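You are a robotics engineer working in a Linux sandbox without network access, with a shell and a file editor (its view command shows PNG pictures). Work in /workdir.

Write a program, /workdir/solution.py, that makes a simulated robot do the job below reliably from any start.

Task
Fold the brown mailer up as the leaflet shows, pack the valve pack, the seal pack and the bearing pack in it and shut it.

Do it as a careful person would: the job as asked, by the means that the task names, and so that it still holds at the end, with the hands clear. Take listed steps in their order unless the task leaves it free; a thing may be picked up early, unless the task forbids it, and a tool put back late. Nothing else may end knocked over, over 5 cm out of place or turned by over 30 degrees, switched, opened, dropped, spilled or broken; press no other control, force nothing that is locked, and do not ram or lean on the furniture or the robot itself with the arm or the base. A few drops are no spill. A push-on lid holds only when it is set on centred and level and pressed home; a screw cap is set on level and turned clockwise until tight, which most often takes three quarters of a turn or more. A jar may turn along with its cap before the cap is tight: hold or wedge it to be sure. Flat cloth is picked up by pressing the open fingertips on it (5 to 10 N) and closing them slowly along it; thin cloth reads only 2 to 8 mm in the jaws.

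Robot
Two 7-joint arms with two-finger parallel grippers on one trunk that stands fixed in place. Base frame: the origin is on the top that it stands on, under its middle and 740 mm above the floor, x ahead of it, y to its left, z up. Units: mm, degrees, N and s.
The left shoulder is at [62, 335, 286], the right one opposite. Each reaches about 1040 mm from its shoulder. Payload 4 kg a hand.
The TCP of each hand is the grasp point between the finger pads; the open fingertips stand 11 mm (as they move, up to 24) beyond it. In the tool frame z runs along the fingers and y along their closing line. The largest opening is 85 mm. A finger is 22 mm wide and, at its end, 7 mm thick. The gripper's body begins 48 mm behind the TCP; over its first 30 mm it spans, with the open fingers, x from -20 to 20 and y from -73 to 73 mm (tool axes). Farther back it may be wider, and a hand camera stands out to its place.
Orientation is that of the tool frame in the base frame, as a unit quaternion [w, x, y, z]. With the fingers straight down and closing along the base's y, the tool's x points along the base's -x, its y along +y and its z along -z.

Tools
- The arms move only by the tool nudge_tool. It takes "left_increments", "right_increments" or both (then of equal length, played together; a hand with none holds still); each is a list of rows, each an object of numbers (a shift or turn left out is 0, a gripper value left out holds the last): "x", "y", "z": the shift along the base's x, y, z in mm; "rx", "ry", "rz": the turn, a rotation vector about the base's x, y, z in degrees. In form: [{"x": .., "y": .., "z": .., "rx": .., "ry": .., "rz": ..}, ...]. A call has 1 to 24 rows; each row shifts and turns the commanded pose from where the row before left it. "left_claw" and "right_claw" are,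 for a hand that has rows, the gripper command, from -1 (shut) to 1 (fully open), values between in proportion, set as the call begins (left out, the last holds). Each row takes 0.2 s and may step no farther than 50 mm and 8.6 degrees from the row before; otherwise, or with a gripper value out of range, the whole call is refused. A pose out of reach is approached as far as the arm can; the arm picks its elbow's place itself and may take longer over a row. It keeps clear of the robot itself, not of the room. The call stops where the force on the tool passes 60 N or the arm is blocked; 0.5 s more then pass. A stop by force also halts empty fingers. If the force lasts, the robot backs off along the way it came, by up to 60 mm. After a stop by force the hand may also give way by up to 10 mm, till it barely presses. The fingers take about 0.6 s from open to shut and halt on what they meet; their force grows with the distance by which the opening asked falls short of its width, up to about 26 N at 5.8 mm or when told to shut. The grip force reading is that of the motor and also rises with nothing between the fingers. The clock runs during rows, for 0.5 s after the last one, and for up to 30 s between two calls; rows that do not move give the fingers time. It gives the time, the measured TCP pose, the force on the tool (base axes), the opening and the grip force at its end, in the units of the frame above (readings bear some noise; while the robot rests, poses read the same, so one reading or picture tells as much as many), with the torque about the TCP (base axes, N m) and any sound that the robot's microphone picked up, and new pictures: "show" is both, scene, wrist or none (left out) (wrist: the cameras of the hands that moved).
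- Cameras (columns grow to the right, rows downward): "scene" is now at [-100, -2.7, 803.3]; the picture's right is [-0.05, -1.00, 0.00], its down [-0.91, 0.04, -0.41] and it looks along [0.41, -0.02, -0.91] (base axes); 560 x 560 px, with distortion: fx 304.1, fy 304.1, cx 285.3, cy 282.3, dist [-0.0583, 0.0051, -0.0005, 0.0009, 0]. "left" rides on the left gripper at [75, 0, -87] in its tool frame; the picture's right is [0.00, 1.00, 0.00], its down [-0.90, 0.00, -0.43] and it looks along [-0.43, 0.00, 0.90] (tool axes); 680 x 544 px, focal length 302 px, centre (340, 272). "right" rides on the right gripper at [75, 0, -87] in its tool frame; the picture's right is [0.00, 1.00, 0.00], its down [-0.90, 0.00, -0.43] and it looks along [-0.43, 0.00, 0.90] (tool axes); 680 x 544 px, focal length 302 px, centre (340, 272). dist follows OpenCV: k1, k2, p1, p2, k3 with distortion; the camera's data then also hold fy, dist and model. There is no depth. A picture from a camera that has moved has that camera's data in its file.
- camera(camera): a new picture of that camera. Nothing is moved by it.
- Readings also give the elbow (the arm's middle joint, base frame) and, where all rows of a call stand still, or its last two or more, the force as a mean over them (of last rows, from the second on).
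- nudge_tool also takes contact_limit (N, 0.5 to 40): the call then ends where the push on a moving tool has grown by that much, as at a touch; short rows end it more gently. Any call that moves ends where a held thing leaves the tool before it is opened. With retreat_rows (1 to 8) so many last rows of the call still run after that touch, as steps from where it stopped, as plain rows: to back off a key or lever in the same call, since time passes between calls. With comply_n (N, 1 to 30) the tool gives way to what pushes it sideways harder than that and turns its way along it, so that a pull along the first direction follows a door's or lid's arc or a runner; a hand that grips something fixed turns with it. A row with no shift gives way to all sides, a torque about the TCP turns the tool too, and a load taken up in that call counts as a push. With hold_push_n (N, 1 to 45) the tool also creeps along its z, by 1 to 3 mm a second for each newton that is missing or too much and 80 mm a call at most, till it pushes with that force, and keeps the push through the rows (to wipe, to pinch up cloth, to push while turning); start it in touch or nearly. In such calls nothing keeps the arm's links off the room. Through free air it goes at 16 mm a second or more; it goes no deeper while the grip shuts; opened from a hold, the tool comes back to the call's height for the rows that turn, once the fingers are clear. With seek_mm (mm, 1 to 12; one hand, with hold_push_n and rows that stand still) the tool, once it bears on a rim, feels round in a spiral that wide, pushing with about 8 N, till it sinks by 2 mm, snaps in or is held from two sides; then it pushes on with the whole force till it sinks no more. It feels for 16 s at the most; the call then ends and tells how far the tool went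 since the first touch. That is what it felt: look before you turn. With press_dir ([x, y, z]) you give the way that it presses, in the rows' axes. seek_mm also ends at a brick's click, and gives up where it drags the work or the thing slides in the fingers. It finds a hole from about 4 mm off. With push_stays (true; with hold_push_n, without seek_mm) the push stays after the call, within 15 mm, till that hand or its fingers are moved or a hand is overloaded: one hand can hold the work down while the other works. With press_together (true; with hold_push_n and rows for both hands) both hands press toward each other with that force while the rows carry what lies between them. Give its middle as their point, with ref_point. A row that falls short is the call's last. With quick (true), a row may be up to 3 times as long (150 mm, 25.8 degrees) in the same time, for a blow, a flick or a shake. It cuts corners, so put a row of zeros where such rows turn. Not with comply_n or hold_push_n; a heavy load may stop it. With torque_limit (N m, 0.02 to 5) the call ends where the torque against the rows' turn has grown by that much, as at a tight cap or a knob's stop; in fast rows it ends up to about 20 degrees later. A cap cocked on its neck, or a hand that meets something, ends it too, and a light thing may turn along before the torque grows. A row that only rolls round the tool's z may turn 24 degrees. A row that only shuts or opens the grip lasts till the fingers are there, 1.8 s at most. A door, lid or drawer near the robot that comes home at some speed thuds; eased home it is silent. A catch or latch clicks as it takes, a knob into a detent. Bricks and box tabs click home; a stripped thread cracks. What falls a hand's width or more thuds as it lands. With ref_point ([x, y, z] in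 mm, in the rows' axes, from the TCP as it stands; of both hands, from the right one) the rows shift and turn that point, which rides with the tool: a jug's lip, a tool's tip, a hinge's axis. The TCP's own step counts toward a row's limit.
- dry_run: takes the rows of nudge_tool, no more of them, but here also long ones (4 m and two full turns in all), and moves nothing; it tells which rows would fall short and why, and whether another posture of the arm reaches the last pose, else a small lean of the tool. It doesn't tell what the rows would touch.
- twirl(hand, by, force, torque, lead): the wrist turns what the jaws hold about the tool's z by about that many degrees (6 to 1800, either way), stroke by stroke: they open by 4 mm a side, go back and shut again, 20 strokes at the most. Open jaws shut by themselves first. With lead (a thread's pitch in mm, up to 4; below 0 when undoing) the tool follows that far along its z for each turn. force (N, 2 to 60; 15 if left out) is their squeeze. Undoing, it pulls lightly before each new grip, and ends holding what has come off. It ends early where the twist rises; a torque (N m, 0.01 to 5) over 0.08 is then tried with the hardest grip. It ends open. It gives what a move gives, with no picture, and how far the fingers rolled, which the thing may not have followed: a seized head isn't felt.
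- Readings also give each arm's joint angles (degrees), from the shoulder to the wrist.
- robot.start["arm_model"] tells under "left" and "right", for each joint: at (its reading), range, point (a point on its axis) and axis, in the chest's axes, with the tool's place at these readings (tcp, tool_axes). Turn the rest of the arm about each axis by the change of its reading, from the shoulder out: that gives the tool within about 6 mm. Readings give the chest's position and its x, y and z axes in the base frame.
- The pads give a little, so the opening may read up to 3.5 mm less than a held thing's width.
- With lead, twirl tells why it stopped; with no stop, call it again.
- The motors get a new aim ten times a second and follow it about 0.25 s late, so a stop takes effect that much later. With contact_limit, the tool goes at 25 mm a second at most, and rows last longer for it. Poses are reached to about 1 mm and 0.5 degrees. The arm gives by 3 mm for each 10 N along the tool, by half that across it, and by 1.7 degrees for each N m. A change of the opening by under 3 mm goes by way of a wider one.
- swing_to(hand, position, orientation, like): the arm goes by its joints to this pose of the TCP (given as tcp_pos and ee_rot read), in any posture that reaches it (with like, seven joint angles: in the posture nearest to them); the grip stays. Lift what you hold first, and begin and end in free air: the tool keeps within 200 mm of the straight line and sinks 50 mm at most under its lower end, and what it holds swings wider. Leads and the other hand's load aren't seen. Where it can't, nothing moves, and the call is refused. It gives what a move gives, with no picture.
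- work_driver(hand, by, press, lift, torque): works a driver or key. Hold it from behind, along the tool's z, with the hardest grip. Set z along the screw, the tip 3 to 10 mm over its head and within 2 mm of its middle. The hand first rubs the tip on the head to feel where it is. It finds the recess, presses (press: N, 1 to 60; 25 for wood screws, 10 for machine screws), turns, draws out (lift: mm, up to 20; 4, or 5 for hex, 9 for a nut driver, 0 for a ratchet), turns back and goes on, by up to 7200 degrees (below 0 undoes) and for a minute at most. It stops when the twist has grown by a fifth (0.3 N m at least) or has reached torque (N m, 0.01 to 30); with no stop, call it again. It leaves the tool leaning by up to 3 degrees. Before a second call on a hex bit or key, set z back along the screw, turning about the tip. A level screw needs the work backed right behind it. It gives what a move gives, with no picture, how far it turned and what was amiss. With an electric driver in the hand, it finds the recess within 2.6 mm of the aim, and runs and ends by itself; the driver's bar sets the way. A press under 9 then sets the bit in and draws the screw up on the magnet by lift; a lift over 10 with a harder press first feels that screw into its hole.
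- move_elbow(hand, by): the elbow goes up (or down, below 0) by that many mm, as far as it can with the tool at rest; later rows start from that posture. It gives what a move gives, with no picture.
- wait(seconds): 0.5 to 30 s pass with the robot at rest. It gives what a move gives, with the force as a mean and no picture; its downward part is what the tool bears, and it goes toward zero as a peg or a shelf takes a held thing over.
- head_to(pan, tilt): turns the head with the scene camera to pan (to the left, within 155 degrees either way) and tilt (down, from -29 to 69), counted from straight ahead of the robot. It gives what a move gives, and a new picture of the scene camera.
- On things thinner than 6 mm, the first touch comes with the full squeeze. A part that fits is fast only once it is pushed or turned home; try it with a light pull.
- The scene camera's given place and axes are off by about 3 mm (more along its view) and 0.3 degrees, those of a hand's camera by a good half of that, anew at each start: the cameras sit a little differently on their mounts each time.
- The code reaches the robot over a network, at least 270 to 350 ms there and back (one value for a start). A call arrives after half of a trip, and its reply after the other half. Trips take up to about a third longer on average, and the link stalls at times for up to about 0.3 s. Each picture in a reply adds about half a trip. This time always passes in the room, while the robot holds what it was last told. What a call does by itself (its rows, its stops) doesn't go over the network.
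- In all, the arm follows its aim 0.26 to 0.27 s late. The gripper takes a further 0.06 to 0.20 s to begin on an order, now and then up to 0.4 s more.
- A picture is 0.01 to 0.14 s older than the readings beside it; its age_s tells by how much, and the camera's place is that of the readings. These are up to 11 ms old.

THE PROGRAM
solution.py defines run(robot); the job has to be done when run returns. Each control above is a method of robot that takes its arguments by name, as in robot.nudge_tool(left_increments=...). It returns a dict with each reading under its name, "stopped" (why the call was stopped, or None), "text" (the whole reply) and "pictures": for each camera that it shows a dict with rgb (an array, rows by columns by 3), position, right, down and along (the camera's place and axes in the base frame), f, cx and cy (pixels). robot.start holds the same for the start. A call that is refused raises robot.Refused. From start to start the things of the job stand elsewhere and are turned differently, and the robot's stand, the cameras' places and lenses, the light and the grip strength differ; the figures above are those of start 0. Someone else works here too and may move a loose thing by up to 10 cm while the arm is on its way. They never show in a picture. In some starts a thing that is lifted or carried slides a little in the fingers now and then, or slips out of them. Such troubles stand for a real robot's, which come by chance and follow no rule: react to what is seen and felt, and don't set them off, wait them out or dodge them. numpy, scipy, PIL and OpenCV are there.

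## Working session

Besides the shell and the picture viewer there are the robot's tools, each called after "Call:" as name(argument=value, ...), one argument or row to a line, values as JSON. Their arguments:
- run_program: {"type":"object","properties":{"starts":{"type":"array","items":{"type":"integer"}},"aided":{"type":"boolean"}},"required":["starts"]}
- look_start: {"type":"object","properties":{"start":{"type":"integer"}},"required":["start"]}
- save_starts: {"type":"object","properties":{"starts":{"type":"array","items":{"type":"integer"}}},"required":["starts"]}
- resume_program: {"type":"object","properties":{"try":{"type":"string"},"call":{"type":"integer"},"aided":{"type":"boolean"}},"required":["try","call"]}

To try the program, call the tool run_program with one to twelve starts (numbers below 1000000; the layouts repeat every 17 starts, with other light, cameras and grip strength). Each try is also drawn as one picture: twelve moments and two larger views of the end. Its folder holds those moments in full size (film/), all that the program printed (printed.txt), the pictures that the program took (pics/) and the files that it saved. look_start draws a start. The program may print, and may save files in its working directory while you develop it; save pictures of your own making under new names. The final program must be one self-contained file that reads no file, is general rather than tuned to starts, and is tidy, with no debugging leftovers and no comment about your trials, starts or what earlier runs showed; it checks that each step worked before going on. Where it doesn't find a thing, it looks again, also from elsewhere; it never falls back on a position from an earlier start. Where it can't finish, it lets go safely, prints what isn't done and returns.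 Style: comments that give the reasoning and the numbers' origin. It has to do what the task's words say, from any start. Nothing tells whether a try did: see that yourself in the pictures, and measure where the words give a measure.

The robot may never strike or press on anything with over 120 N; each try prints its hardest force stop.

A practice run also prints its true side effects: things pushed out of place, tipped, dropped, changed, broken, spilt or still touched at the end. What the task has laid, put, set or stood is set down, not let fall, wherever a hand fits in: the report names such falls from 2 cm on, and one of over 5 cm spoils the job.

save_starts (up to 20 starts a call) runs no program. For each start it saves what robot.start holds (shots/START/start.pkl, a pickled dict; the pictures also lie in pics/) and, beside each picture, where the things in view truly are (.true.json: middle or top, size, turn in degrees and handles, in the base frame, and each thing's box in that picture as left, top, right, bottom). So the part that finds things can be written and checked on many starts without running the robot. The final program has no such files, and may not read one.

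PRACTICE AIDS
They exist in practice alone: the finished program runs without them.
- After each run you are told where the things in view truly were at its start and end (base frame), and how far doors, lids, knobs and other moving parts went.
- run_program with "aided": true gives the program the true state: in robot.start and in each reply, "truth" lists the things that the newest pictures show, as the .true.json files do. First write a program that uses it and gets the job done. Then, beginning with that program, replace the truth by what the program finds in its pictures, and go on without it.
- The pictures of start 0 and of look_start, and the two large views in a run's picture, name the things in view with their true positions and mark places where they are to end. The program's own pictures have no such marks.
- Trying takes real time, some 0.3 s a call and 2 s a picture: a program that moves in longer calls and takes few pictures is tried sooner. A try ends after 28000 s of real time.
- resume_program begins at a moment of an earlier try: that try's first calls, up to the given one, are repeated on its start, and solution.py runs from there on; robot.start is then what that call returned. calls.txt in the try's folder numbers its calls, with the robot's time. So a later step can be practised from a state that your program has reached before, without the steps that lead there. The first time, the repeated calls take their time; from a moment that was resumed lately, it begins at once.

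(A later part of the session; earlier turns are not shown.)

View /workdir/runs/054_start54/film.png

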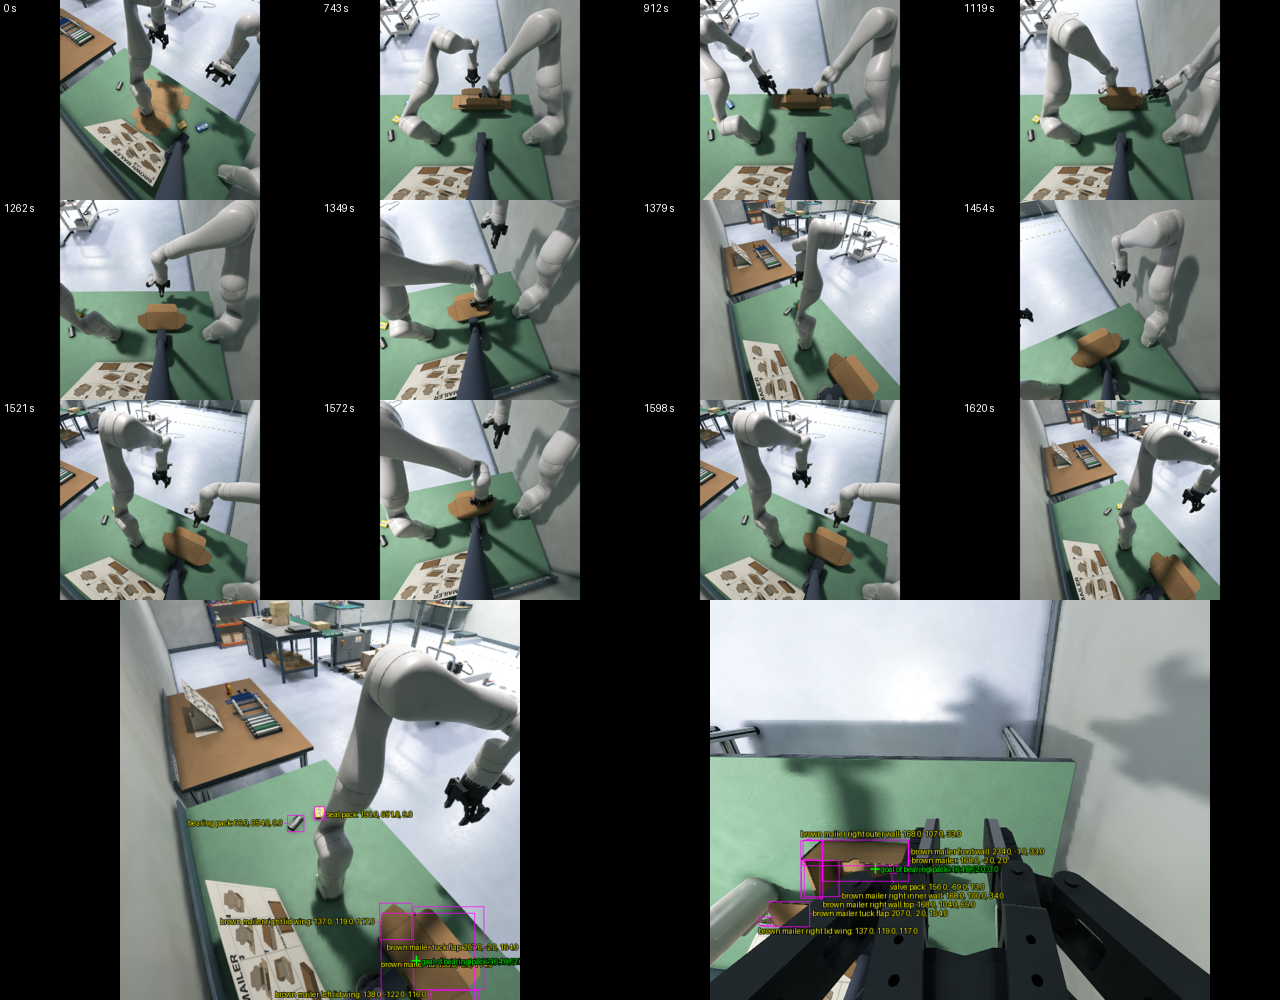

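```bash
cd /workdir && grep -n '' runs/054_start54/log.txt | sed -n 1,400p | grep -v '^[0-9]*:     *\[' | cut -c1-230 | head -120
```

```text
2:  valve pack [209. -66. 154.] (85, 40, 20) true [210. -64.  10. 154.]
3:  seal pack [129.  54. 161.] (60, 45, 17) true [130.  55.   9. 161.]
4:  bearing pack [ 69. 654.  24.] (75, 35, 17) true [ 66. 654.   9.  27.]
5:places [221. 331. 111.] [345   0  90] [390.  -0.  90.] cpu 38
6:carry valve pack spare_places [9 28s]
8:    elbow [11 66s] left 139 -> 45 2.1s tool 0.4 
9:  search [14 68s] 3 valve pack [212. -64. 153.] (85, 40, 20) true [210. -64.  10. 154.]
10:  grasp left (40,) lean(-0,-0,-u)@[0. 0. 7.] to [316. 588.   0.]
20:  look[26 92s] (221,332,111) shift 1 edges 244 stray 0.039 n2 cpu 1.0  | err 1.6
21:carry seal pack spare_places [26 92s]
23:  search [30 106s] 3 seal pack [131.  56. 161.] (60, 45, 17) true [130.  55.   9. 161.]
24:  grasp left (45,) lean(-15,-0,-u)@[1. 0. 4.] to [188. 652.   0.]
33:  look[41 127s] (221,332,111) shift 0 edges 305 stray 0.035 n2 cpu 0.9  | err 1.6
34:prise front [41 127s]
37:    elbow [44 138s] right 46 -> 19 1.6s tool 0.4 
38:  way[44 138s] 6 left lean(-15,-0,-v)@[ -23. -148.   15.] hold lean(-22,-0,+v)@[-30.  52.   7.]
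39:  look[47 139s] (221,332,111) shift 0 edges 250 stray 0.018 n2 cpu 1.0  | err 1.5
43:  look[53 147s] (222,334,111) shift 2 edges 256 stray 0.018 n2 cpu 1.0  | err 1.3
50:  look[62 161s] (222,334,111) shift 0 edges 277 stray 0.018 n2 cpu 1.4 front=56 | err 1.3
51:haul [62 161s]
56:    elbow [67 177s] right 37 -> 40 1.1s tool 0.0 
57:  look[70 179s] (223,328,111) shift 6 edges 261 stray 0.030 n2 cpu 1.3 front=56 | err 0.4
60:drag [72 185s]
62:  tip 17 left lean(-0,-10,-u)@[ 30. -72.  33.] hold lean(-0,22,-u)@[-45. 150.   7.]
63:tip_floor [74 192s]
64:  look[77 194s] (390,-1,90) shift 1 edges 349 stray 0.028 n2 cpu 1.4 front=81 | err 1.5
66:    elbow [79 201s] right 42 -> 42 1.1s tool 0.1 
68:    elbow [81 204s] right 41 -> 39 1.1s tool 0.6 
70:    elbow [83 209s] right 40 -> 5 1.6s tool 0.4 
71:  look[86 210s] (389,-1,90) shift 0 edges 201 stray 0.014 n2 cpu 1.5 front=81 | err 1.5
79:  !! Slip stopped in row 4 (right hand): the arm was blocked (forearm on something outside); the commanded pose is now the measured one [93 228s]
80:  !! Slip stopped in row 4 (right hand): the arm was blocked (forearm on something outside); the commanded pose is now the measured one [93 228s]
82:  look[97 230s] (350,5,92) shift 45 edges 250 stray 0.015 n4 cpu 3.0 front=57~6 back=1 | err 25.6 tilt 50 front:57/21 back:1/50
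83:haul [97 230s]
85:    elbow [99 243s] right 61 -> 34 1.7s tool 0.2 
87:    elbow [101 246s] right 41 -> 44 1.1s tool 0.1 
88:  look[104 247s] (351,6,92) shift 1 edges 163 stray 0.120 n8 cpu 9.2 front=86 back=6 | err 16.0 tilt 39 front:86/21 back:6/43
91:drag [106 261s]
93:  tip 21 left lean(-0,-10,-u)@[ 30. -72.  31.] hold lean(-0,22,-u)@[-45. 150.   7.]
94:tip_floor [107 262s]
95:  look[110 264s] (398,1,90) shift 8 edges 203 stray 0.040 n2 cpu 1.3 front=77 back=16 | err 2.5 tilt 13 front:77/67 back:16/29
97:    elbow [112 271s] right 37 -> 11 1.6s tool 0.6 
100:  look[117 278s] (398,1,90) shift 1 edges 107 stray 0.050 n2 cpu 1.3 front=68~5 back=9 | err 2.4 tilt 13 back:9/22
108:  !! Slip stopped in row 5 (right hand): the arm was blocked (forearm on something outside); the commanded pose is now the measured one [124 294s]
109:  !! Slip stopped in row 5 (right hand): the arm was blocked (forearm on something outside); the commanded pose is now the measured one [124 294s]
111:  look[128 297s] (299,0,91) shift 100 edges 169 stray 0.012 n8 cpu 5.9 front=-6 back=4 | err 10.6 tilt 31 front:-6/24 back:4/30
112:prise front [128 297s]
114:  way[129 310s] 20 left lean(15,-0,-v)@[  23. -148.   15.] hold lean(-0,12,+v)@[30. 52.  6.]
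115:  look[132 312s] (303,8,93) shift 12 edges 137 stray 0.026 n4 cpu 2.1 front=78 back=4 | err 3.5 tilt 16 front:78/14 back:4/16 lid:0/5
117:  way[133 318s] 22 left lean(15,-0,-v)@[  23. -148.   15.] hold lean(-0,12,+v)@[30. 52.  6.]
118:  look[136 319s] (303,8,93) shift 0 edges 139 stray 0.028 n2 cpu 1.0  | err 3.5 tilt 16 front:78/14 back:3/16 lid:0/5
122:  look[142 327s] (304,8,92) shift 1 edges 184 stray 0.016 n2 cpu 1.0 front=74 | err 2.8 front:74/14 lid:0/4
128:  look[150 340s] (302,8,93) shift 1 edges 126 stray 0.026 n4 cpu 2.3 front=79 | err 2.5 tilt 9 front:79/83 back:6/12 lid:0/5
129:haul [150 340s]
133:  look[156 354s] (282,6,94) shift 23 edges 159 stray 0.051 n2 cpu 1.4 front=84~6 | err 1.4 tilt 12 front:84/56 back:3/12
134:  look[159 358s] (282,6,94) shift 1 edges 164 stray 0.048 n2 cpu 1.7 front=86~6 | err 1.1 tilt 12 front:86/56 back:3/12
135:haul [159 358s]
137:  look[163 365s] (282,6,94) shift 0 edges 180 stray 0.039 n4 cpu 2.2 front=72 | err 1.2 tilt 12 front:72/56 back:3/12
140:drag [165 371s]
142:  tip 22 right lean(-0,-10,+u)@[-30. -72.  32.] hold lean(-0,22,+v)@[ 45. 150.   8.]
143:tip_floor [166 373s]
144:  look[169 375s] (393,1,91) shift 6 edges 275 stray 0.030 n2 cpu 1.4 front=80 | err 5.3 tilt 12 front:80/69 back:4/12
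147:    elbow [172 387s] left 49 -> 49 1.1s tool 0.1 
149:  look[176 390s] (396,0,90) shift 5 edges 132 stray 0.012 n2 cpu 1.4 front=83 | err 1.5 tilt 12 front:83/69 back:4/12 lid:0/5
157:    elbow [185 412s] left 147 -> 100 2.8s tool 0.6 
159:    elbow [187 417s] left 46 -> 28 1.7s tool 0.4 
163:  look[194 435s] (396,0,91) shift 1 edges 165 stray 0.027 n4 cpu 2.1 back=18 | err 1.9 tilt 12 front:82/68 back:18/24
167:  look[200 447s] (398,1,91) shift 2 edges 221 stray 0.063 n10 cpu 10.1 front=86~6 back=5 | err 1.9 tilt 22 front:86/48 back:5/22
168:stand_back [200 447s]
170:  look[204 462s] (398,1,91) shift 1 edges 237 stray 0.030 n2 cpu 1.3 front=83 | err 2.0 tilt 22 front:83/48
171:haul [204 462s]
173:  look[208 470s] (397,1,91) shift 0 edges 201 stray 0.035 n2 cpu 1.4 front=90~7 | err 1.9 tilt 22 front:90/48 back:5/22
176:drag [210 476s]
178:  tip 21 right lean(-0,-10,+u)@[-30. -72.  32.] hold lean(-0,22,+v)@[ 45. 150.   8.]
179:tip_floor [211 477s]
180:  look[214 478s] (394,-2,90) shift 5 edges 240 stray 0.024 n2 cpu 1.4 front=81 back=15 | err 1.2 tilt 7 front:81/73 back:15/21
184:  look[220 490s] (393,-3,90) shift 2 edges 103 stray 0.012 n2 cpu 1.3 front=80 back=10 | err 2.2 tilt 7 front:80/73 lid:0/8
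192:    elbow [229 510s] left 129 -> 115 2.5s tool 0.5 
194:    elbow [231 516s] left 116 -> 34 2.3s tool 0.5 
197:  look[237 533s] (393,-2,90) shift 1 edges 280 stray 0.017 n4 cpu 2.1 back=34 | err 1.4 tilt 7 front:82/73
199:drag [238 537s]
204:  look[245 548s] (350,-3,90) shift 6 edges 295 stray 0.024 n2 cpu 1.6 front=52 back=41 | err 1.8 back:41/36
205:haul [245 548s]
207:  look[249 555s] (351,-3,90) shift 1 edges 321 stray 0.021 n2 cpu 1.3 front=52 | err 1.1 back:41/36 lid:0/8
210:drag [251 560s]
212:  tip 22 right lean(-0,-10,+u)@[-30. -72.  37.] hold lean(-0,22,+v)@[ 45. 150.   8.]
213:tip_floor [252 561s]
214:  look[255 563s] (391,-0,90) shift 2 edges 317 stray 0.021 n2 cpu 1.5 front=81 back=38 | err 2.6 back:38/33
218:    elbow [259 575s] left 44 -> 44 1.1s tool 0.7 
219:  look[262 576s] (350,43,126) shift 132 edges 16 stray 0.173 n5 cpu 6.2 front=77~5 | err 140.3 front:77/82 back:37/0 lid:0/18 tuck:0/47
229:  look[275 618s] (382,-46,126) shift 95 edges 244 stray 0.033 n7 cpu 4.3 front=81 back=30 | err 0.3 back:30/15
231:drag [276 625s]
236:  look[283 636s] (344,6,90) shift 6 edges 368 stray 0.028 n2 cpu 1.6 front=60 back=20 | err 1.9 back:20/14
237:haul [283 636s]
239:  look[287 643s] (345,6,90) shift 1 edges 360 stray 0.027 n2 cpu 1.2 front=61 | err 1.9 back:19/14
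242:drag [289 648s]
244:  tip 22 right lean(-0,-10,+u)@[-30. -72.  32.] hold lean(-0,22,+v)@[ 45. 150.   8.]
245:tip_floor [290 650s]
246:  look[293 651s] (391,0,90) shift 2 edges 312 stray 0.039 n2 cpu 1.4 front=81 back=16 | err 2.0 back:16/11
249:    elbow [296 660s] left 37 -> 15 1.3s tool 0.5 
251:  look[300 663s] (392,1,90) shift 1 edges 174 stray 0.024 n2 cpu 1.7 front=83 back=9 | err 2.7 back:9/5 lid:0/7 tuck:0/28
258:    elbow [307 680s] left 38 -> 18 1.3s tool 0.6 
260:    elbow [309 684s] left 48 -> 18 1.4s tool 0.9 
262:    elbow [311 690s] left 66 -> 57 1.3s tool 0.1 
266:  look[318 711s] (392,-0,90) shift 1 edges 395 stray 0.026 n2 cpu 1.3 back=68 | err 2.0 lid:0/7
268:drag [319 714s]
273:  look[326 724s] (347,-1,90) shift 3 edges 669 stray 0.025 n2 cpu 1.7 front=61 back=65 | err 3.1 back:65/69 lid:0/7
274:overfold [326 724s]
276:  way[327 733s] 22 left lean(-0,-24,-v)@[  70. -121.   36.] hold lean(-0,-0,+u)@[-75.  15.   4.]
277:  look[330 734s] (346,-1,90) shift 1 edges 476 stray 0.017 n2 cpu 1.5 front=62 | err 2.4 back:65/69 lid:0/7
281:  look[336 743s] (346,-1,90) shift 0 edges 507 stray 0.016 n2 cpu 1.0  | err 2.5 back:65/69 lid:0/7
284:  look[341 753s] (346,-1,90) shift 0 edges 526 stray 0.016 n2 cpu 1.4 front=75 | err 2.6 back:65/69 lid:0/8
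285:fold_ear be+ [341 753s]
288:    elbow [344 766s] left 81 -> 21 1.7s tool 0.6 
289:  way[344 766s] 23 left lean(38,-19,+u)@[163. 111.  32.] hold lean(-0,-0,+u)@[-70. -10.   4.]
290:  look[347 767s] (346,-1,90) shift 1 edges 335 stray 0.013 n2 cpu 1.8 front=77 be+=0 | err 2.7 back:65/69
294:  look[353 776s] (346,-1,91) shift 0 edges 349 stray 0.010 n2 cpu 0.9  | err 2.7 back:65/69
297:  look[358 784s] (345,-1,90) shift 1 edges 167 stray 0.015 n2 cpu 1.3 back=71 be+=78~4 | err 2.1
298:fold_ear fe+ [358 784s]
300:  way[359 793s] 39 left lean(12,-12,+u)@[164. -97.  33.] hold lean(-0,-0,+u)@[-70. -10.   4.]
```

```bash
cd /workdir && cat dev/rig.py
```

```text
# Roughly how many mm the hand's farthest part moves for a degree of each joint.
JOINT_MM = np.array([8, 9, 0, 8, 5, 5, 2])


class Trouble(Exception):
    """A step did not work and cannot be put right."""


class Slip(Trouble):
    """A move went wrong; after a new look it may be tried again."""


def increments(poses):
    rows = []
    for a, b in zip(poses, poses[1:]):
        values = np.concatenate([b[0] - a[0], Rotation.from_matrix(b[1] @ a[1].T).as_rotvec(degrees=True)])
        rows.append(dict(zip(("x", "y", "z", "rx", "ry", "rz"), values.round(5).tolist())))
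    return rows


class Rig:
    """Both arms: keeps their commanded poses, plays paths and plans free moves."""

    def __init__(self, robot):
        self.robot, self.reply = robot, robot.start
        self.arms = {h: Arm(robot.start, h) for h in HANDS}
        self.aim = {h: self.commanded(h) for h in HANDS}
        self.opening = {h: 85.0 for h in HANDS}
        self.obstacles = [post_gap]
        self.pressing, self.gripping, self.laden = set(), set(), set()

    # -- readings

    def pose(self, hand):
        w, x, y, z = self.reply[hand + "_ee_rot"]
        return np.array(self.reply[hand + "_tcp_pos"], float), Rotation.from_quat([x, y, z, w]).as_matrix()

    def point(self, hand, part):
        place, axes = self.pose(hand)
        return place + axes @ np.asarray(part, float)

    def force(self, hand):
        return np.array(self.reply[hand + "_contact_force"], float)

    def commanded(self, hand):
        """Where the hand is aimed: a load pushes it back by 0.3 mm a newton along the tool and half that across it."""
        place, axes = self.pose(hand)
        force = self.force(hand) @ axes
        return place - axes @ (force * (0.15, 0.15, 0.3)) * (np.linalg.norm(force) > 3), axes

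    def width(self, hand):
        return self.reply[hand + "_gripper_width"]

    def joint_places(self, hand):
        start = self.robot.start
        model = start["arm_model"][hand]
        points, axes = np.array(model["point"], float), np.array(model["axis"], float)
        for k, angle in enumerate(np.subtract(self.reply[hand + "_joint angles"], model["at"])):
            spin = turn(unit(axes[k]), angle)
            points[k:], axes[k:] = (points[k:] - points[k]) @ spin.T + points[k], axes[k:] @ spin.T
        return points @ np.array(start["chest axes"]) + start["chest position"]

    def picture(self, camera):
        return self.robot.camera(camera=camera)["pictures"][camera]

    def turn_head(self, pan, tilt):
        self.reply = self.robot.head_to(pan=float(pan), tilt=float(tilt))
        return self.reply["pictures"]["scene"]

    def wait(self, seconds):
        self.reply = self.robot.wait(seconds=seconds)

    # -- plain moves

    def play(self, paths, grip=None, step=45.0, swivel=8.0, rest=0, **options):
        """Run the hands through their poses side by side. Tells what stopped them, if anything did."""
        hands = list(paths)
        rows, at = [], {h: self.aim[h] for h in hands}
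        for k in range(max(map(len, paths.values()))):
            goal = {h: paths[h][min(k, len(paths[h]) - 1)] for h in hands}
            n = int(max(1, *np.ceil([np.divide(gap(at[h], goal[h]), (step, swivel)).max() - 1e-6 for h in hands])))
            rows += [{h: between(at[h], goal[h], t / n) for h in hands} for t in range(1, n + 1)]
            at = goal
        rows += rows[-1:] * rest
        self.opening.update(grip or {})
        self.pressing -= set(hands)
        claws = {h + "_claw": float(np.clip(mm / 42.5 - 1, -1, 1)) for h, mm in (grip or {}).items()}
        while rows:
            steps = {h: increments([self.aim[h]] + [row[h] for row in rows[:24]]) for h in hands}
            self.reply = self.robot.nudge_tool(**{h + "_increments": steps[h] for h in hands}, **claws, **options)
            why = self.reply["stopped"] or "out of reach" * ("out of reach" in self.reply["text"])
            self.aim.update({h: self.commanded(h) if why or "hold_push_n" in options else rows[:24][-1][h] for h in hands})
            # Card that slips from between open fingers also counts as a held thing that is lost.
            if "left the tool" in why and not self.gripping & set(hands):
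                done = int(re.search(r"row (\d+)", why)[1])
                return self.play({h: [row[h] for row in rows[done:] or rows[-1:]] for h in hands}, **options)
            if why:
                return why
            del rows[:24]
        return ""

    def move(self, hand, poses, grip=None, **options):
        return self.play({hand: poses}, None if grip is None else {hand: grip}, **options)

    def stroke(self, hand, poses, grip=None, **options):
        """A move that nothing should stop."""
        if why := self.move(hand, poses, grip, **options):
            raise Slip(why)

    def settle(self, hand):
        """In free air the reading is the truth: the next rows then make up for what the arm is off by."""
        self.aim[hand] = self.pose(hand)

    def press(self, hand, newtons, shift=0):
        """Press straight down, and keep pressing while the other hand works."""
        self.move(hand, [shifted(self.aim[hand], shift)], rest=4, hold_push_n=newtons, push_stays=True, press_dir=[0, 0, -1])
        self.pressing.add(hand)

    def brace(self, hand, newtons, against):
        """An arm that presses also pushes sideways, by up to 17 N. Shift it, at 1.5 N a mm, till it leans against this push."""
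        for _ in range(2):
            wrong = (self.force(hand) - against) * (1, 1, 0)
            if np.linalg.norm(wrong) > 5:
                self.press(hand, newtons, wrong / 1.5)

    def lift_off(self, hand, mm=13):
        """A pressing hand is aimed 12 mm or more into the table and would drag the card along: it lifts straight up first."""
        for _ in range(3):
            self.aim[hand] = self.commanded(hand)
            self.move(hand, [shifted(self.pose(hand), mm * W)])
            if np.linalg.norm(self.force(hand)) < 3:
                break
        self.settle(hand)

    def raise_elbow(self, hand, within=60):
        """The elbow wanders as the hand moves; the plans assume it at its highest."""
        arm = self.arms[hand]
        for least in (within, 90):
            off = arm.elbow(arm.joints(self.pose(hand))) - self.reply[hand + "_elbow"]
            if np.linalg.norm(off) > least:
                with contextlib.suppress(self.robot.Refused):
                    self.reply = self.robot.move_elbow(hand=hand, by=float(max(off[2], 0) + 25))

    def take_posture(self, hand, within):
        """Swing to the posture that the plans assume, unless all joints are within so many degrees of it."""
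        place, axes = self.pose(hand)
        joints = self.arms[hand].joints((place, axes))
        if abs(wrap(joints - self.reply[hand + "_joint angles"])).max() > within:
            x, y, z, w = Rotation.from_matrix(axes).as_quat().tolist()
            with contextlib.suppress(self.robot.Refused):
                self.reply = self.robot.swing_to(hand=hand, position=place.tolist(), orientation=[w, x, y, z], like=joints.tolist())
                self.settle(hand)

    # -- planning

    def survey(self, hand, path, opening):
        """Room (mm) to the joint limits and the fixed things at each pose of a stacked path, and the arm's balls."""
        arm = self.arms[hand]
        q = arm.joints(path)
        room, balls = arm.slack(q), arm.balls(path, q, opening)
        for obstacle in self.obstacles:
            room = np.minimum(room, (obstacle(balls[..., 6:, :3]) - balls[..., 6:, 3]).min(-1))
        # The hand and its camera against both arms' feet and shoulders.
        for foot in self.arms.values():
            off = balls[..., 20:, :3] - foot.shoulder
            off[..., 2] = np.maximum(off[..., 2], 0)
            room = np.minimum(room, (np.linalg.norm(off, axis=-1) - balls[..., 20:, 3] - 55).min(-1))
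        return room, balls

    def margins(self, hand, path, opening, other, cloud):
        """At each pose of a stacked path: room for the arm, its gap to the other arm, two to the cloud, one to the table."""
        room, balls = self.survey(hand, path, opening)
        gaps = np.array([hand_and_jaws_gap(pose, opening, cloud) for pose in zip(*path)])
        if hand in self.laden:
            # A pack lies within 48 mm of the fingertips.
            gaps[:, 1] = cdist(path[0] + path[1] @ END, cloud).min(1) - 48
        return np.column_stack([room, ball_gap(balls, other), gaps, hand_corners(path, opening)[..., 2].min(1)])

    def free_path(self, hand, start, goal, other, cloud, opening):
        """A way that clears the card, the room and the other arm; None if none is found."""
        arm, ends = self.arms[hand], stack([start, goal])
        at_ends = np.vstack([self.margins(hand, stack([end]), opening, other, cloud) for end in (start, goal)]) - 2.5
        if at_ends[1, 1] < -2.5:
            return None

        def free(path, tight=True):
            """How many poses in a row are clear. The two ends are given, so less is asked near them."""
            away = cdist(path[0], ends[0])[..., None]
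            more = np.maximum(0.15 * (away - 45), 0.4 * (away - 10) * (0, 0, 1, 1, 0) * (not tight))
            least = np.minimum((at_ends + np.maximum(more, 0)).min(1), (10, 15, 15, 15, 35))
            return np.argmin([*(self.margins(hand, path, opening, other, cloud) >= least).all(1), False])

        @functools.cache
        def way_out(end, height):
            pose = (start, goal)[end]
            for mm in (0, 60, 140):
                out = drawn(pose, mm)
                path = refine([pose, out, shifted(out, max(0, height - out[0][2]) * W)], 15, 8)
                if free(stack(path)) == len(path):
                    return path

        def advance(a, b, tight=True):
            """The clear part of the straight way between two sets of joint angles, and whether that is all of it."""
            line = np.linspace(a, b, 2 + int(np.abs((b - a) * JOINT_MM).sum() / 25))
            count = 0
            for k in range(0, len(line), 8):
                count += free(arm.pose(line[k:k + 8]), tight)
                if count < min(k + 8, len(line)):
                    break
            return line[:max(count, 1)], count == len(line)

        # As a person would: out, up, across and down. The arm cuts corners by some 10 mm, so tight ways come last.
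        for tight, height in itertools.product((False, True), (0, 120, 160, 200, 290, 360)):
            if (up := way_out(0, height)) and (down := way_out(1, height)):
                line, whole = advance(arm.joints(up[-1]), arm.joints(down[-1]), tight)
                if whole:
                    return thin(up + list(zip(*arm.pose(line))) + down[::-1])
        line = detour(arm, *arm.joints(ends), advance)
        return None if line is None else thin([start, *zip(*arm.pose(line)), goal])

    def can_carry(self, hand, start, goal, other, cloud):
        """Whether there is a way for a hand with a pack in it while the other hand is at that pose."""
        self.laden.add(hand)
        path = self.free_path(hand, start, goal, self.survey(OTHER[hand], stack([other]), 85)[1], cloud, 60)
        self.laden.remove(hand)
        return path is not None

    def route(self, goals, cloud, grip):
        """Moves that bring one hand or both through free air to their goals; None if there are none."""
        wide = {h: max(self.opening[h], grip.get(h, 0), round(self.width(h)) * (h in self.laden)) for h in HANDS}
        balls = lambda h, path: self.survey(h, stack(path), wide[h])[1]
        for legs in self.orders(goals):
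            at, paths = {h: self.pose(h) for h in HANDS}, []
            at.update({h: shifted(at[h], 13 * W) for h, _ in legs if h in self.pressing})
            for h, goal in legs:
                path = self.free_path(h, at[h], goal, balls(OTHER[h], [at[OTHER[h]]]), cloud, wide[h])
                if path is None:
                    break
                at[h] = goal
                paths.append((h, path))
            else:
                break
        else:
            return None
        moves = []
        while paths:
            (a, one), *paths = paths
            moves.append({a: one[1:]})
            if paths and paths[0][0] != a:
                b, two = paths[0]
                first, second = balls(a, one), balls(b, two)
                # Start the second arm as early as it stays clear of the first.
                for wait in range(0, len(one), 2):
                    if all(ball_gap(first[min(k, len(one) - 1)], second[min(k - wait, len(two) - 1)]) > 15
                           for k in range(wait + 1, len(one) + 1)):
                        moves[-1][b] = (two[:1] * wait + two)[1:]
                        del paths[0]
                        break
        return moves

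    def cramped(self, hand, poses):
        """Whether the elbow comes within 250 mm of a fixed thing."""
        arm = self.arms[hand]
        return min(obstacle(arm.elbow(arm.joints(stack(poses)))).min() for obstacle in self.obstacles) < 250

    def legs(self, paths):
        """The paths in parts, after each of which the elbows are seen to. They stray most while the forearm rolls."""
        shares = np.full(max(map(len, paths.values())), 1 / 20)
        for h, path in paths.items():
            roll = abs(np.diff(self.arms[h].joints(stack([self.aim[h], *path]))[:, 4]))
            shares[:len(path)] = np.maximum(shares[:len(path)], roll / (25 if self.cramped(h, path) else 70))
        part = (np.cumsum(shares) - shares) // 1
        for k in np.unique(part):
            rows = np.flatnonzero(part == k)
            yield {h: path[rows[0]:rows[-1] + 1] for h, path in paths.items() if path[rows[0]:]}

    def follow(self, moves, grip):
        """False if the robot itself ended the way early, as it does when an elbow has strayed toward the other arm."""
        for paths in moves:
            for h in self.pressing & set(paths):
                self.lift_off(h)
            for leg in self.legs(paths):
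                stopped = self.play(leg, {h: mm for h, mm in grip.items() if h in leg})
                for h in leg:
                    self.raise_elbow(h, 35 if self.cramped(h, paths[h]) else 60)
                    if self.pose(h)[0][2] > 250 and not self.laden:
                        self.take_posture(h, 90)
                if re.search("force|blocked|left the tool", stopped):
                    raise Slip(stopped)
                if stopped:
                    return False
            for h in paths:
                self.settle(h)
        return True

    def go(self, goals, cloud, grip=None):
        """Route and follow. False if there is no way."""
        for _ in range(3):
            moves = self.route(goals, cloud, grip or {})
            if moves is None:
                return False
            if self.follow(moves, grip or {}):
                return True
            for hand in set(HANDS) - self.pressing - (self.gripping - self.laden):
                self.raise_elbow(hand, 25)
        return False

    def orders(self, goals):
        """Orders in which the hands can go: directly, or with one of them drawn back first."""
        yield from itertools.permutations(goals.items())
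        for h in HANDS:
            if (h not in self.pressing | self.gripping or h in goals) and (aside := self.parked(h)):
                rest = [(o, pose) for o, pose in goals.items() if o != h]
                yield [(h, aside), *rest, *([(h, goals[h])] if h in goals else [])]

    def overhead(self, hand, bearing, far=400, height=290):
        """Pointing down, the camera outermost; the bearing counts from its own shoulder, away from the other arm.

        Any nearer, the upper arm would stand upright, and there the arm may change its posture."""
        shoulder = self.arms[hand].shoulder
        out = heading(bearing * np.sign(shoulder[1]))
        return shoulder * (1, 1, 0) + far * out + height * W, frame(-W, out)

    def parked(self, hand, busy=None):
        return next(self.asides(hand, busy), None)

    def asides(self, hand, busy):
        """Poses high up and out of the way of the room and of the balls that the other arm will fill."""
        arm = self.arms[hand]
        for bearing in (-13, 20, 50, -40, 80, 120):
            joints = arm.joints(self.overhead(hand, bearing))
            joints[6] = np.clip(arm.joints(self.aim[hand])[6], -100, 100)
            room, balls = self.survey(hand, arm.pose(joints[None]), 85)
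            if room[0] > 10 and (busy is None or ball_gap(balls, busy)[0] > 20):
                yield arm.pose(joints)


def detour(arm, start, goal, advance):
    """Joint angles round what is in the way: random trees grow from both ends till they meet, then corners are cut."""
    dice = np.random.default_rng(0)
    trees = [[[start]], [[goal]]]

    def grow(tree, aim):
        way = min(tree, key=lambda way: np.abs((way[-1] - aim) * JOINT_MM).sum())
        line, whole = advance(way[-1], aim)
        if len(line) > 1:
            tree.append(way + [line[-1]])
        return way + [line[-1]], whole

    for k in range(300):
        own, far = trees[k % 2], trees[1 - k % 2]
        place, axes = arm.pose(own[dice.integers(len(own))][-1])
        swivel = Rotation.from_rotvec(dice.normal(0, dice.uniform(0, 0.4), 3)).as_matrix()
        place = place + dice.normal(0, 110, 3) + max(300 - place[2], 0) * W * dice.uniform(0, 1.2)
        count = len(own)
        out, _ = grow(own, arm.joints((place, swivel @ axes)))
        if len(own) == count:
            continue
        back, whole = grow(far, out[-1])
        if whole:
            corners = (out + back[::-1])[::1 if k % 2 == 0 else -1]
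            lines = []
            while len(corners) > 1:
                n = next((n for n in range(len(corners) - 1, 1, -1) if advance(corners[0], corners[n])[1]), 1)
                lines.append(np.linspace(corners[0], corners[n], 30))
                corners = corners[n:]
            return np.vstack(lines)


def thin(path):
    """Drop poses from a fine path so that the rest are about one full row apart."""
    out, last = [path[0]], 0
    for k in range(1, len(path) - 1):
        shift, angle = gap(out[-1], path[k + 1])
        extra = sum(gap(a, b)[0] for a, b in zip(path[last:k + 1], path[last + 1:])) - shift
        if shift > 45 or angle > 8 or extra > 3:
            out.append(path[k])
            last = k
    return out + [path[-1]]
```

```bash
cd /workdir && cat dev/place.py && cat dev/scene.py
```

```text
# ---------------------------------------------------------------- choosing

# The wrist's place among an arm's balls, and the height from which a pack is approached.
WRIST, HOVER = 20, 85.0
Pairing = collections.namedtuple("Pairing", "score hand plan hold", defaults=[None])
# Room (mm) to leave round the card: as planned, and when the mailer turns out a little otherwise. Obstacles are drawn 8 mm too big.
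AT_A_PINCH = (8, -6)
# The poses of a tipping plan during which the other hand holds the back wall.
HELD = slice(2 + len(LEFT_OFF), 2 + len(LEFT_OFF) + len(TIP_UP))
Tow = collections.namedtuple("Tow", "grip way aside")


def twist(plan, hold):
    """Cost of pushing past the holding finger: the blank turns under it at about 0.9 N m."""
    if plan.push is None:
        return 0
    lever = np.cross(plan.poses[1][0] - hold.poses[-1][0], plan.push)[2]
    return (BITE_N * lever / 220) ** 2


class Chooser:
    """Picks the plans that the arms can follow in this room, and the places on the table where they can."""

    def __init__(self, rig, room):
        self.rig, self.room = rig, room
        flat = Mailer(0, 0, 0)
        self.prising, self.tipping = prising_up(flat, "front"), tipping(flat)
        self.grips = [Pairing(0, hand, plan) for plan in front_grips(flat.folded({"back": 76})) for hand in HANDS]

    def ranked(self, hand, plans, paths):
        """(score, plan, balls) for the plans whose stacked paths this arm can follow, best first."""
        if not plans:
            return []
        arm = self.rig.arms[hand]
        room, balls = self.rig.survey(hand, paths, plans[0].opening)
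        room = np.minimum(room.min(1), 30)
        way = np.abs(arm.joints((paths[0][:, 0], paths[1][:, 0])) - arm.joints(self.rig.aim[hand])).max(1)
        score = room - [plan.cost for plan in plans] - way / 40
        return [(score[k], plans[k], balls[k]) for k in np.argsort(-score) if room[k] > 0]

    def pairings(self, step, box, held=lambda hand, hold: False, shared=slice(None)):
        """The ways in which one arm works while the other holds (through the shared part of the plan), best first."""
        # A press beyond the table's edge would tip the mailer.
        holding = [hold for hold in step.holds if self.room.table.inside(box.to_base(hold.poses[-1][0])) > 12]
        if not (step.plans and holding):
            return []
        paths, rests = placed(box, [plan.poses for plan in step.plans]), placed(box, [hold.poses[-1:] for hold in holding])
        found = []
        for hand in HANDS:
            helps = self.ranked(OTHER[hand], holding, rests)
            if not helps:
                continue
            still = np.array([balls[0] for *_, balls in helps])
            for score, plan, balls in self.ranked(hand, step.plans, paths)[:12]:
                gaps = ball_gap(still, balls[shared][::-2])
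                # Crossed wrists can trap each other between the card and the post.
                crossed = (still[:, WRIST, 1] - balls[shared][:, WRIST, 1].mean()) * (1 if hand == "left" else -1)
                options = [Pairing(score + own - 30 + min(g - 25, 0) + 12 * held(OTHER[hand], hold) - twist(plan, hold)
                                   - max(c + 30, 0) / 6, hand, plan, hold)
                           for (own, hold, _), g, c in zip(helps, gaps, crossed) if g > 2]
                found += sorted(options, key=lambda option: -option.score)[:1]
        return sorted(found, key=lambda option: -option.score)

    def card_gap(self, states):
        """Least distance from the card to the fixed things. Flat, it slides under the post and the arms' feet."""
        points = np.vstack([state.to_base(state.points()[::5]) for state in states])
        raised = points[points[:, 2] > 15]
        feet = cdist(raised[:, :2], [arm.shoulder[:2] for arm in self.rig.arms.values()]) - 55
        return min(self.room.gap(points).min(), post_gap(raised).min(initial=99), feet.min(initial=99))

    def can_slide(self, way, spare=8):
        """Whether the card stays well on the table and keeps clear, or as clear as it starts."""
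        return (all(self.room.table.inside(state.to_base(MIDDLE)) > 25 for state in way)
                and self.card_gap(way[1:]) > min(self.card_gap(way[:1]) - 1, spare))

    def work_places(self):
        """Places for the folding, easiest first, as a rehearsal finds; the search grows less choosy as it goes on.

        Both arms reach all sides best with the lid toward the robot, 345 mm out."""
        steps = list(rehearsal())
        shapes, found = [box for box, _ in steps[::4]], []
        pressed = [(u, v, 0) for u in (-FLOOR_U, FLOOR_U) for v in (-20, FLOOR_V)]
        places = sorted(itertools.product(range(285, 426, 20), range(-320, 321, 40), range(42, 139, 12)),
                        key=lambda place: np.linalg.norm(np.subtract(place, (345, 0, 90)) * (2, 1, 3)))
        places = (place for place in places if self.room.table.inside(Mailer(*place).to_base(pressed)).min() > 0
                  and self.card_gap([shape.moved(*place) for shape in shapes]) > 8)
        least = 250
        for count, place in enumerate(places):
            loss = 0
            for k, (box, step) in enumerate(steps):
                loss += min((max(20 - way.score, 0) ** 2 / 20 for way in self.pairings(step, box.moved(*place))), default=np.inf)
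                if loss > least:
                    steps.insert(0, steps.pop(k))
                    break
            else:
                least = loss
                found.insert(0, Mailer(*place))
            if least < 12 + count / 5:
                break
        return found

    def tips(self, box, least=0):
        """Pairings for tipping the floor here; the holding hand leaves when the floor stands upright."""
        return [way for way in self.pairings(self.tipping, box, shared=HELD) if way.score > least and any(self.waits(box, way))]

    def waits(self, box, way):
        """Places for the holding hand to wait in while the other goes on tipping."""
        return self.rig.asides(OTHER[way.hand], self.rig.survey(way.hand, box.place(stack(way.plan.poses[HELD.stop:])), 0)[1])

    def can_leave(self, box, way):
        """Whether the holding hand finds a way out past the upright floor and the other arm."""
        upright = tipping_states(box)[len(TIP_UP) - 1]
        other = self.rig.survey(way.hand, box.place(stack(way.plan.poses[HELD][-1:])), 0)[1]
        return any(self.rig.free_path(OTHER[way.hand], box.place(way.hold.poses[0]), aside, other, upright.to_base(upright.points()), 0)
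                   for aside in itertools.islice(self.waits(box, way), 2))

    def tipping_places(self, work):
        """Places for tipping the floor and the best way at each, nearest first: the lid, rising with it, has to miss the post."""
        states = tipping_states(work)[-7:]
        places = [Mailer(*work.to_base((u, v, 0))[:2], work.yaw + spin)
                  for u in range(-280, 281, 35) for v in range(-90, 121, 15) for spin in range(-75, 76, 15)]
        for box in sorted(places, key=lambda box: apart(box, work)):
            way = [state.moved(box.x, box.y, box.yaw) for state in states]
            if (self.room.table.inside(box.to_base([(-FLOOR_U, 50, 0), (FLOOR_U, 50, 0)])).min() > 10
                    and self.card_gap(way[1:3]) > 10 and self.card_gap(way) > 10
                    and (tips := self.tips(box)) and self.tow(way[-1], work, self.grips)):
                yield box, tips[0]

    def places(self, box):
        """Where to do the folding and where to tip the floor: the easier and the shorter the ways, the better."""
        for work in self.work_places():
            options = []
            for tip, way in self.tipping_places(work):
                options.append((min(way.score, 14) - apart(tip, work) / 25 - apart(tip, box) / 100, tip, way))
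                if way.score >= 14 or len(options) > 24:
                    break
            for _, tip, way in sorted(options, key=lambda option: -option[0])[:8]:
                if self.can_leave(tip, way):
                    return work, tip
        raise Trouble("there is no room to work on the mailer")

    def tow(self, box, goal, grips, spares=(8,)):
        """The first way found of drawing the blank to the goal by its front wall with one of these grips."""
        bows = [(0, 0)] + [far * heading(deg)[:2] for far in (50, 110) for deg in range(0, 360, 45)]
        for spare, bow, long_way in itertools.product(spares, bows, (False, True)[:1 + (abs(wrap(goal.yaw - box.yaw)) > 140)]):
            way, options = towed(box.folded({"front": CARRIED}), goal, bow, long_way), []
            for grip in grips if self.can_slide(way, spare) else []:
                approach, carrying, *leaving = grip.plan.poses[:2 + len(LEFT_OFF)]
                path = [box.place(approach), *(state.place(carrying) for state in way), *map(goal.place, leaving)]
                for score, _, balls in self.ranked(grip.hand, [grip.plan], tuple(part[None] for part in stack(path))):
                    options.append((score + grip.score, score, grip, balls))
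            for _, score, grip, balls in sorted(options, key=lambda option: -option[0]):
                aside = self.rig.parked(OTHER[grip.hand], balls)
                if aside and score > spare - 8:
                    return Tow(grip, way, aside)

    def hauls(self, box, tip, work):
        """Tows to try in turn. On the way to the tipping place, grips that also serve there come first."""
        for grips in [self.grips] if tip is None else [self.tips(tip, -12), self.grips if apart(box, tip) > 20 else []]:
            for _ in range(4):
                tow = grips and self.tow(box, tip or work, grips, AT_A_PINCH)
                if not tow:
                    break
                if not tow.grip.hold or self.can_leave(tip, tow.grip):
                    yield tow
                grips = [grip for grip in grips if grip is not tow.grip]

    def direct_way(self, box, goal):
        """The states of a tow to the goal, if the front wall is up or can be prised up here."""
        if box.folds["front"] < 40:
            lifted = [box.folded({"front": a}) for a in (40, 80, 115)]
            if self.card_gap(lifted) < min(self.card_gap([box]) - 1, 4) or not self.pairings(self.prising, box):
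                return None
        tow = self.tow(box, goal, self.grips)
        return tow and tow.way

    def swing(self, box, goal):
        """(pivot, angle, states) for a turn of the flat blank after which it can be towed, or at least lies nearer."""
        pivots = [(u, v) for u in (-80, 0, 80) for v in (-40, 30, 100, 170, 235)] + [(u, 0) for u in (-205, -145, 145, 205)]
        turns = []
        for pivot, sense in itertools.product(pivots, (1, -1)):
            way = [box]
            for angle in range(10 * sense, 151 * sense, 10 * sense):
                way = way + [swung(box, pivot, angle)]
                if not self.can_slide([box, way[-1]]):
                    break
                turns.append((pivot, angle, way))
        nearer = None
        for pivot, angle, way in sorted(turns, key=lambda item: apart(item[2][-1], goal))[:150]:
            onward = self.direct_way(way[-1], goal)
            if (onward or not nearer) and any(option.score > 0 for option in self.pairings(swinging(box, pivot, angle), box)):
                if onward:
                    return pivot, angle, way + onward
                nearer = pivot, angle, way
        return nearer

    def carries(self, pack, targets, box):
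        """(hand, grasp, target) for the ways of moving a pack to one of these poses, best first."""
        walls, options = box.to_base(box.points(without=["floor"])), []
        targets = [(rank, (place, axes @ turn(W, spin))) for rank, (place, axes) in enumerate(targets) for spin in (0, 180)]
        for hand, grasp, (rank, target) in itertools.product(HANDS, grasps(pack), targets):
            take, down = within(pack.pose(), grasp.poses[0]), within(target, grasp.poses[0])
            paths = [stack([shifted(pose, HOVER * W), pose]) for pose in (take, down)]
            room = min(self.rig.survey(hand, path, grasp.opening)[0].min() for path in paths)
            if room > 0 and hand_gap(down, grasp.jaws[0] + 10, walls) > -1 and hand_gap(take, grasp.opening, walls) > -1:
                joints = [self.rig.arms[hand].joints(pose) for pose in (take, down)]
                options.append((min(room, 30) - grasp.cost - abs(joints[0] - joints[1]).max() / 20 - rank, hand, grasp, target))
        return [option[1:] for option in sorted(options, key=lambda option: -option[0])]

    def spare_places(self, pack, taken):
        """Poses on the table, well clear of the taken cells, where a hand can grip the pack upright: near it, and rather in front."""
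        places = MAP[::8, ::8].reshape(-1, 2)
        places = places[(self.room.table.inside(places) > 70) & (read(cv2.distanceTransform(1 - taken, cv2.DIST_L2, 5), places) * CELL > 60)]
        found = []
        for x, y in sorted(places, key=lambda place: np.hypot(*(place - pack[:2])) + max(120 - place[0], 0)):
            for hand, arm in self.rig.arms.items():
                out = unit((x, y, 0) - arm.shoulder * (1, 1, 0))
                pose = np.array([x, y, 0]), frame(W, out)
                if self.rig.survey(hand, stack([put(pose[0] + w * W, frame(-W, out)) for w in (90, 8)]), 70)[0].min() > 25:
                    found.append(pose)
            if len(found) > 9:
                break
        return found


def apart(one, other):
    """How far the floor's farthest corner is from where it is in the other state."""
    corners = CORNERS * (FLOOR_U, FLOOR_V, 0)
    return np.linalg.norm(one.to_base(corners) - other.to_base(corners), axis=1).max()


def swept_by(states, mm):
    """The cells of the map within so many mm of the card in these states."""
    return grown(painted([face for state in states for face in state.faces()[::2]]), round(mm / CELL)).astype(np.uint8)


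def placed(box, paths):
    """Paths of equal length in the mailer frame as stacked poses in the base frame."""
    return box.place(tuple(map(np.array, zip(*map(stack, paths)))))


# --------------------------------------------------------------- the scene

# A pack counts as found from SURE on. A fit is poor if more than STRAY of its outline shows no card;
# the finished box is smaller, and its shaded inside shows little colour.
SURE, STRAY = 0.5, 0.06
# Degrees by which a fold may be off: of a panel that was just worked on, and of one that is locked in.
MOVED, LOCKED = 15.0, 1.5
# The same in mm for the place: of a mailer that was held or left alone, and of one that has slid.
STAYED, SLID = 1.5, 6.0


def is_good(fit):
    return fit.stray < STRAY * (1 + fit.box.rolled()) and fit.edges > 60


class Scene:
    """What is known of the room, the mailer and the packs that lie about, and the looks that keep it true."""

    def __init__(self, rig):
        self.rig, self.eyes = rig, Eyes(rig)
        self.room, self.box, self.packs = None, None, {}
        # box is the mailer as expected, seen the mailer at the last look.
        self.seen, self.in_doubt, self.doubts = None, False, {}

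    def cloud(self, without=None):
        """Points on all that a hand could brush."""
        return np.vstack([self.box.to_base(self.box.points()), *(pack.points() for name, pack in self.packs.items() if name != without)])

    def head_view(self, pan, tilt=60):
        return self.eyes.view("scene", self.rig.turn_head(pan, tilt))

    def head_to(self, point):
        """The head turns about an axis 160 mm behind the origin, 800 mm up."""
        x, y = point[0] + 160, point[1]
        return self.head_view(np.degrees(np.arctan2(y, x)), min(np.degrees(np.arctan2(800, np.hypot(x, y) - 60)), 68))

    def panorama(self):
        return [self.head_view(pan) for pan in (-125, -60, 125, 60, 0)]

    def survey(self):
        rig, eyes = self.rig, self.eyes
        views = [eyes.view(camera, rig.robot.start["pictures"][camera]) for camera in CAMERA_NAMES]
        for hand in HANDS:
            rig.take_posture(hand, 25)
        for _ in range(2):
            views += self.panorama()
            table = find_table([view for view in views if view.camera == "scene"])
            self.box = table and find_blank(views, table)
            if self.box:
                break
            # The arms may hide it: they go straight up, and all cameras look again.
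            rig.play({hand: [shifted(rig.aim[hand], 120 * W)] for hand in HANDS})
            views += [eyes.view(hand) for hand in HANDS]
        else:
            raise Trouble("the mailer is not in sight")
        eyes.learn_colours(views, self.box)
        fit = eyes.fit(views, self.box, {}, 8)
        eyes.adopt(fit)
        self.box = self.seen = fit.box
        self.room = Room([view for view in views if view.camera == "scene"], table, self.box)
        rig.obstacles.append(lambda points: self.room.gap(points))
        # From where they wait, the arms hide other parts of the table.
        self.park()
        views += [self.head_to(foot) for foot, *_ in self.room.leaflets if foot[0] > 0] + [eyes.view(hand) for hand in HANDS]
        self.room = Room([view for view in views if view.camera == "scene"], table, self.box)
        self.find_packs(PACK_SIZES, itertools.chain([views], self.tour()))

    def park(self, hands=HANDS):
        return self.rig.go({hand: pose for hand in hands if (pose := self.rig.parked(hand))}, self.cloud())

    def expect(self, folds, doubt=MOVED):
        """Take these creases to be folded about so till the next look. Those that were never bent stay flat."""
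        self.box = self.box.folded(folds)
        self.doubts |= {name: doubt for name, angle in folds.items() if angle}

    def look(self):
        """Find the mailer's place and folds anew, starting from what is expected."""
        eyes = self.eyes
        views = [self.head_to(self.box.origin), *map(eyes.view, HANDS)]
        fit, slid = (self.fitted(views, self.box, far) for far in (STAYED, SLID))
        if slid.edges > 1.15 * fit.edges and agreement(views, slid.box) > agreement(views, fit.box):
            fit = slid
        if is_good(fit) and fit.edges > 150 and not any(self.box.folds[ear] for ear in EARS):
            eyes.adopt(fit)
        guesses = self.other_guesses(views)
        while not is_good(fit) and (guess := next(guesses, None)):
            fit = max(fit, self.fitted(views, guess, SLID), key=lambda fit: agreement(views, fit.box))
        # Card creeps, a panel may still lean on the finger that bent it, and what stays hidden stays in doubt.
        self.doubts |= {name: max(np.hypot(fit.spread[name], 2.5), 0.6 * doubt) for name, doubt in self.doubts.items()
                        if doubt > LOCKED and fit.spread[name] < 3.3}
        self.doubts = {name: doubt for name, doubt in self.doubts.items() if name not in EARS}
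        self.box, self.seen, self.in_doubt = fit.box, fit.box, not is_good(fit)
        return self.box

    def other_guesses(self, views):
        """The last step may have come to nothing, the mailer may have slid, or someone may have moved it."""
        if self.seen is not self.box:
            yield self.seen
        yield climbed(views, self.box, (24, 12, 6, 3))
        if not any(self.seen.folds.values()) and (blank := find_blank(views, self.room.table)):
            yield blank.folded(self.box.folds)
        yield climbed(views, sought(views, self.box), (24, 12, 6, 3))

    def fitted(self, views, guess, far):
        """The better of two fits: from the guess, and from the folds that a sweep of each doubtful panel finds."""
        other = guess
        for name in PANELS:
            if self.doubts.get(name, 0) > MOVED / 2:
                found = swept(views, other, name)
                # From 45 degrees on an ear is seen against other card; then the way it was folded tells more than its outline.
                if name not in EARS or found.folds[name] < 45:
                    other = found
        guesses = [guess, other][:1 + (max(abs(other.folds[name] - guess.folds[name]) for name in PANELS) > 10)]
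        loose = {name: min(doubt, 4) if name in EARS else doubt for name, doubt in self.doubts.items()}
        fits = [self.eyes.fit(views, box, loose, far) for box in guesses]
        return max(fits, key=lambda fit: agreement(views, fit.box))

    def tour(self):
        """Views from ever new places: each hand looks into the box, if that stands, and down all round its arm's foot."""
        places = [(hand, self.rig.overhead(hand, bearing, 380, 240)) for bearing in (0, 65, -50, 130) for hand in HANDS]
        if self.box.rolled():
            inside = [(hand, self.box.place(((0, 0, 130), frame(-W, side)))) for hand in HANDS for side in (U, -U, -V)]
            places.insert(0, max(inside, key=lambda item: self.rig.survey(item[0], stack(item[1:]), 85)[0][0]))
        for hand, pose in places:
            if self.rig.go({hand: pose}, self.cloud()):
                yield [self.eyes.view(hand), self.head_to(pose[0])]

    def search(self, name, last=None):
        """A pack, looked for from where the hands are and then from elsewhere; it may have been moved or have tumbled."""
        rig = self.rig
        near = last[:2] if last else min((rig.pose(hand)[0] for hand in HANDS), key=lambda place: place[2])
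        views = [*map(self.eyes.view, HANDS), self.head_to(near)]
        pack, odds = fit_pack(views, name, [last[:2]], tumbled=last.size != PACK_SIZES[name]) if last else (None, 0)
        if odds > SURE:
            self.packs[name] = pack
        else:
            self.find_packs([name], itertools.chain([views], self.tour()), tumbled=True)
        return self.packs.get(name)

    def find_packs(self, names, looks, tumbled=False):
        """Go on looking till each of these packs has been seen well; failing that, the best sight of it counts."""
        sure = dict.fromkeys(names, 0)
        for name in names:
            self.packs.pop(name, None)
        for views in looks:
            seeds = pack_seeds(views, self.room.open)
            for name in [name for name in names if sure[name] < SURE]:
                pack, odds = fit_pack(views, name, seeds, tumbled=tumbled)
                if pack and odds > sure[name]:
                    self.packs[name], sure[name] = pack, odds
            if min(sure.values()) >= SURE:
                return
```

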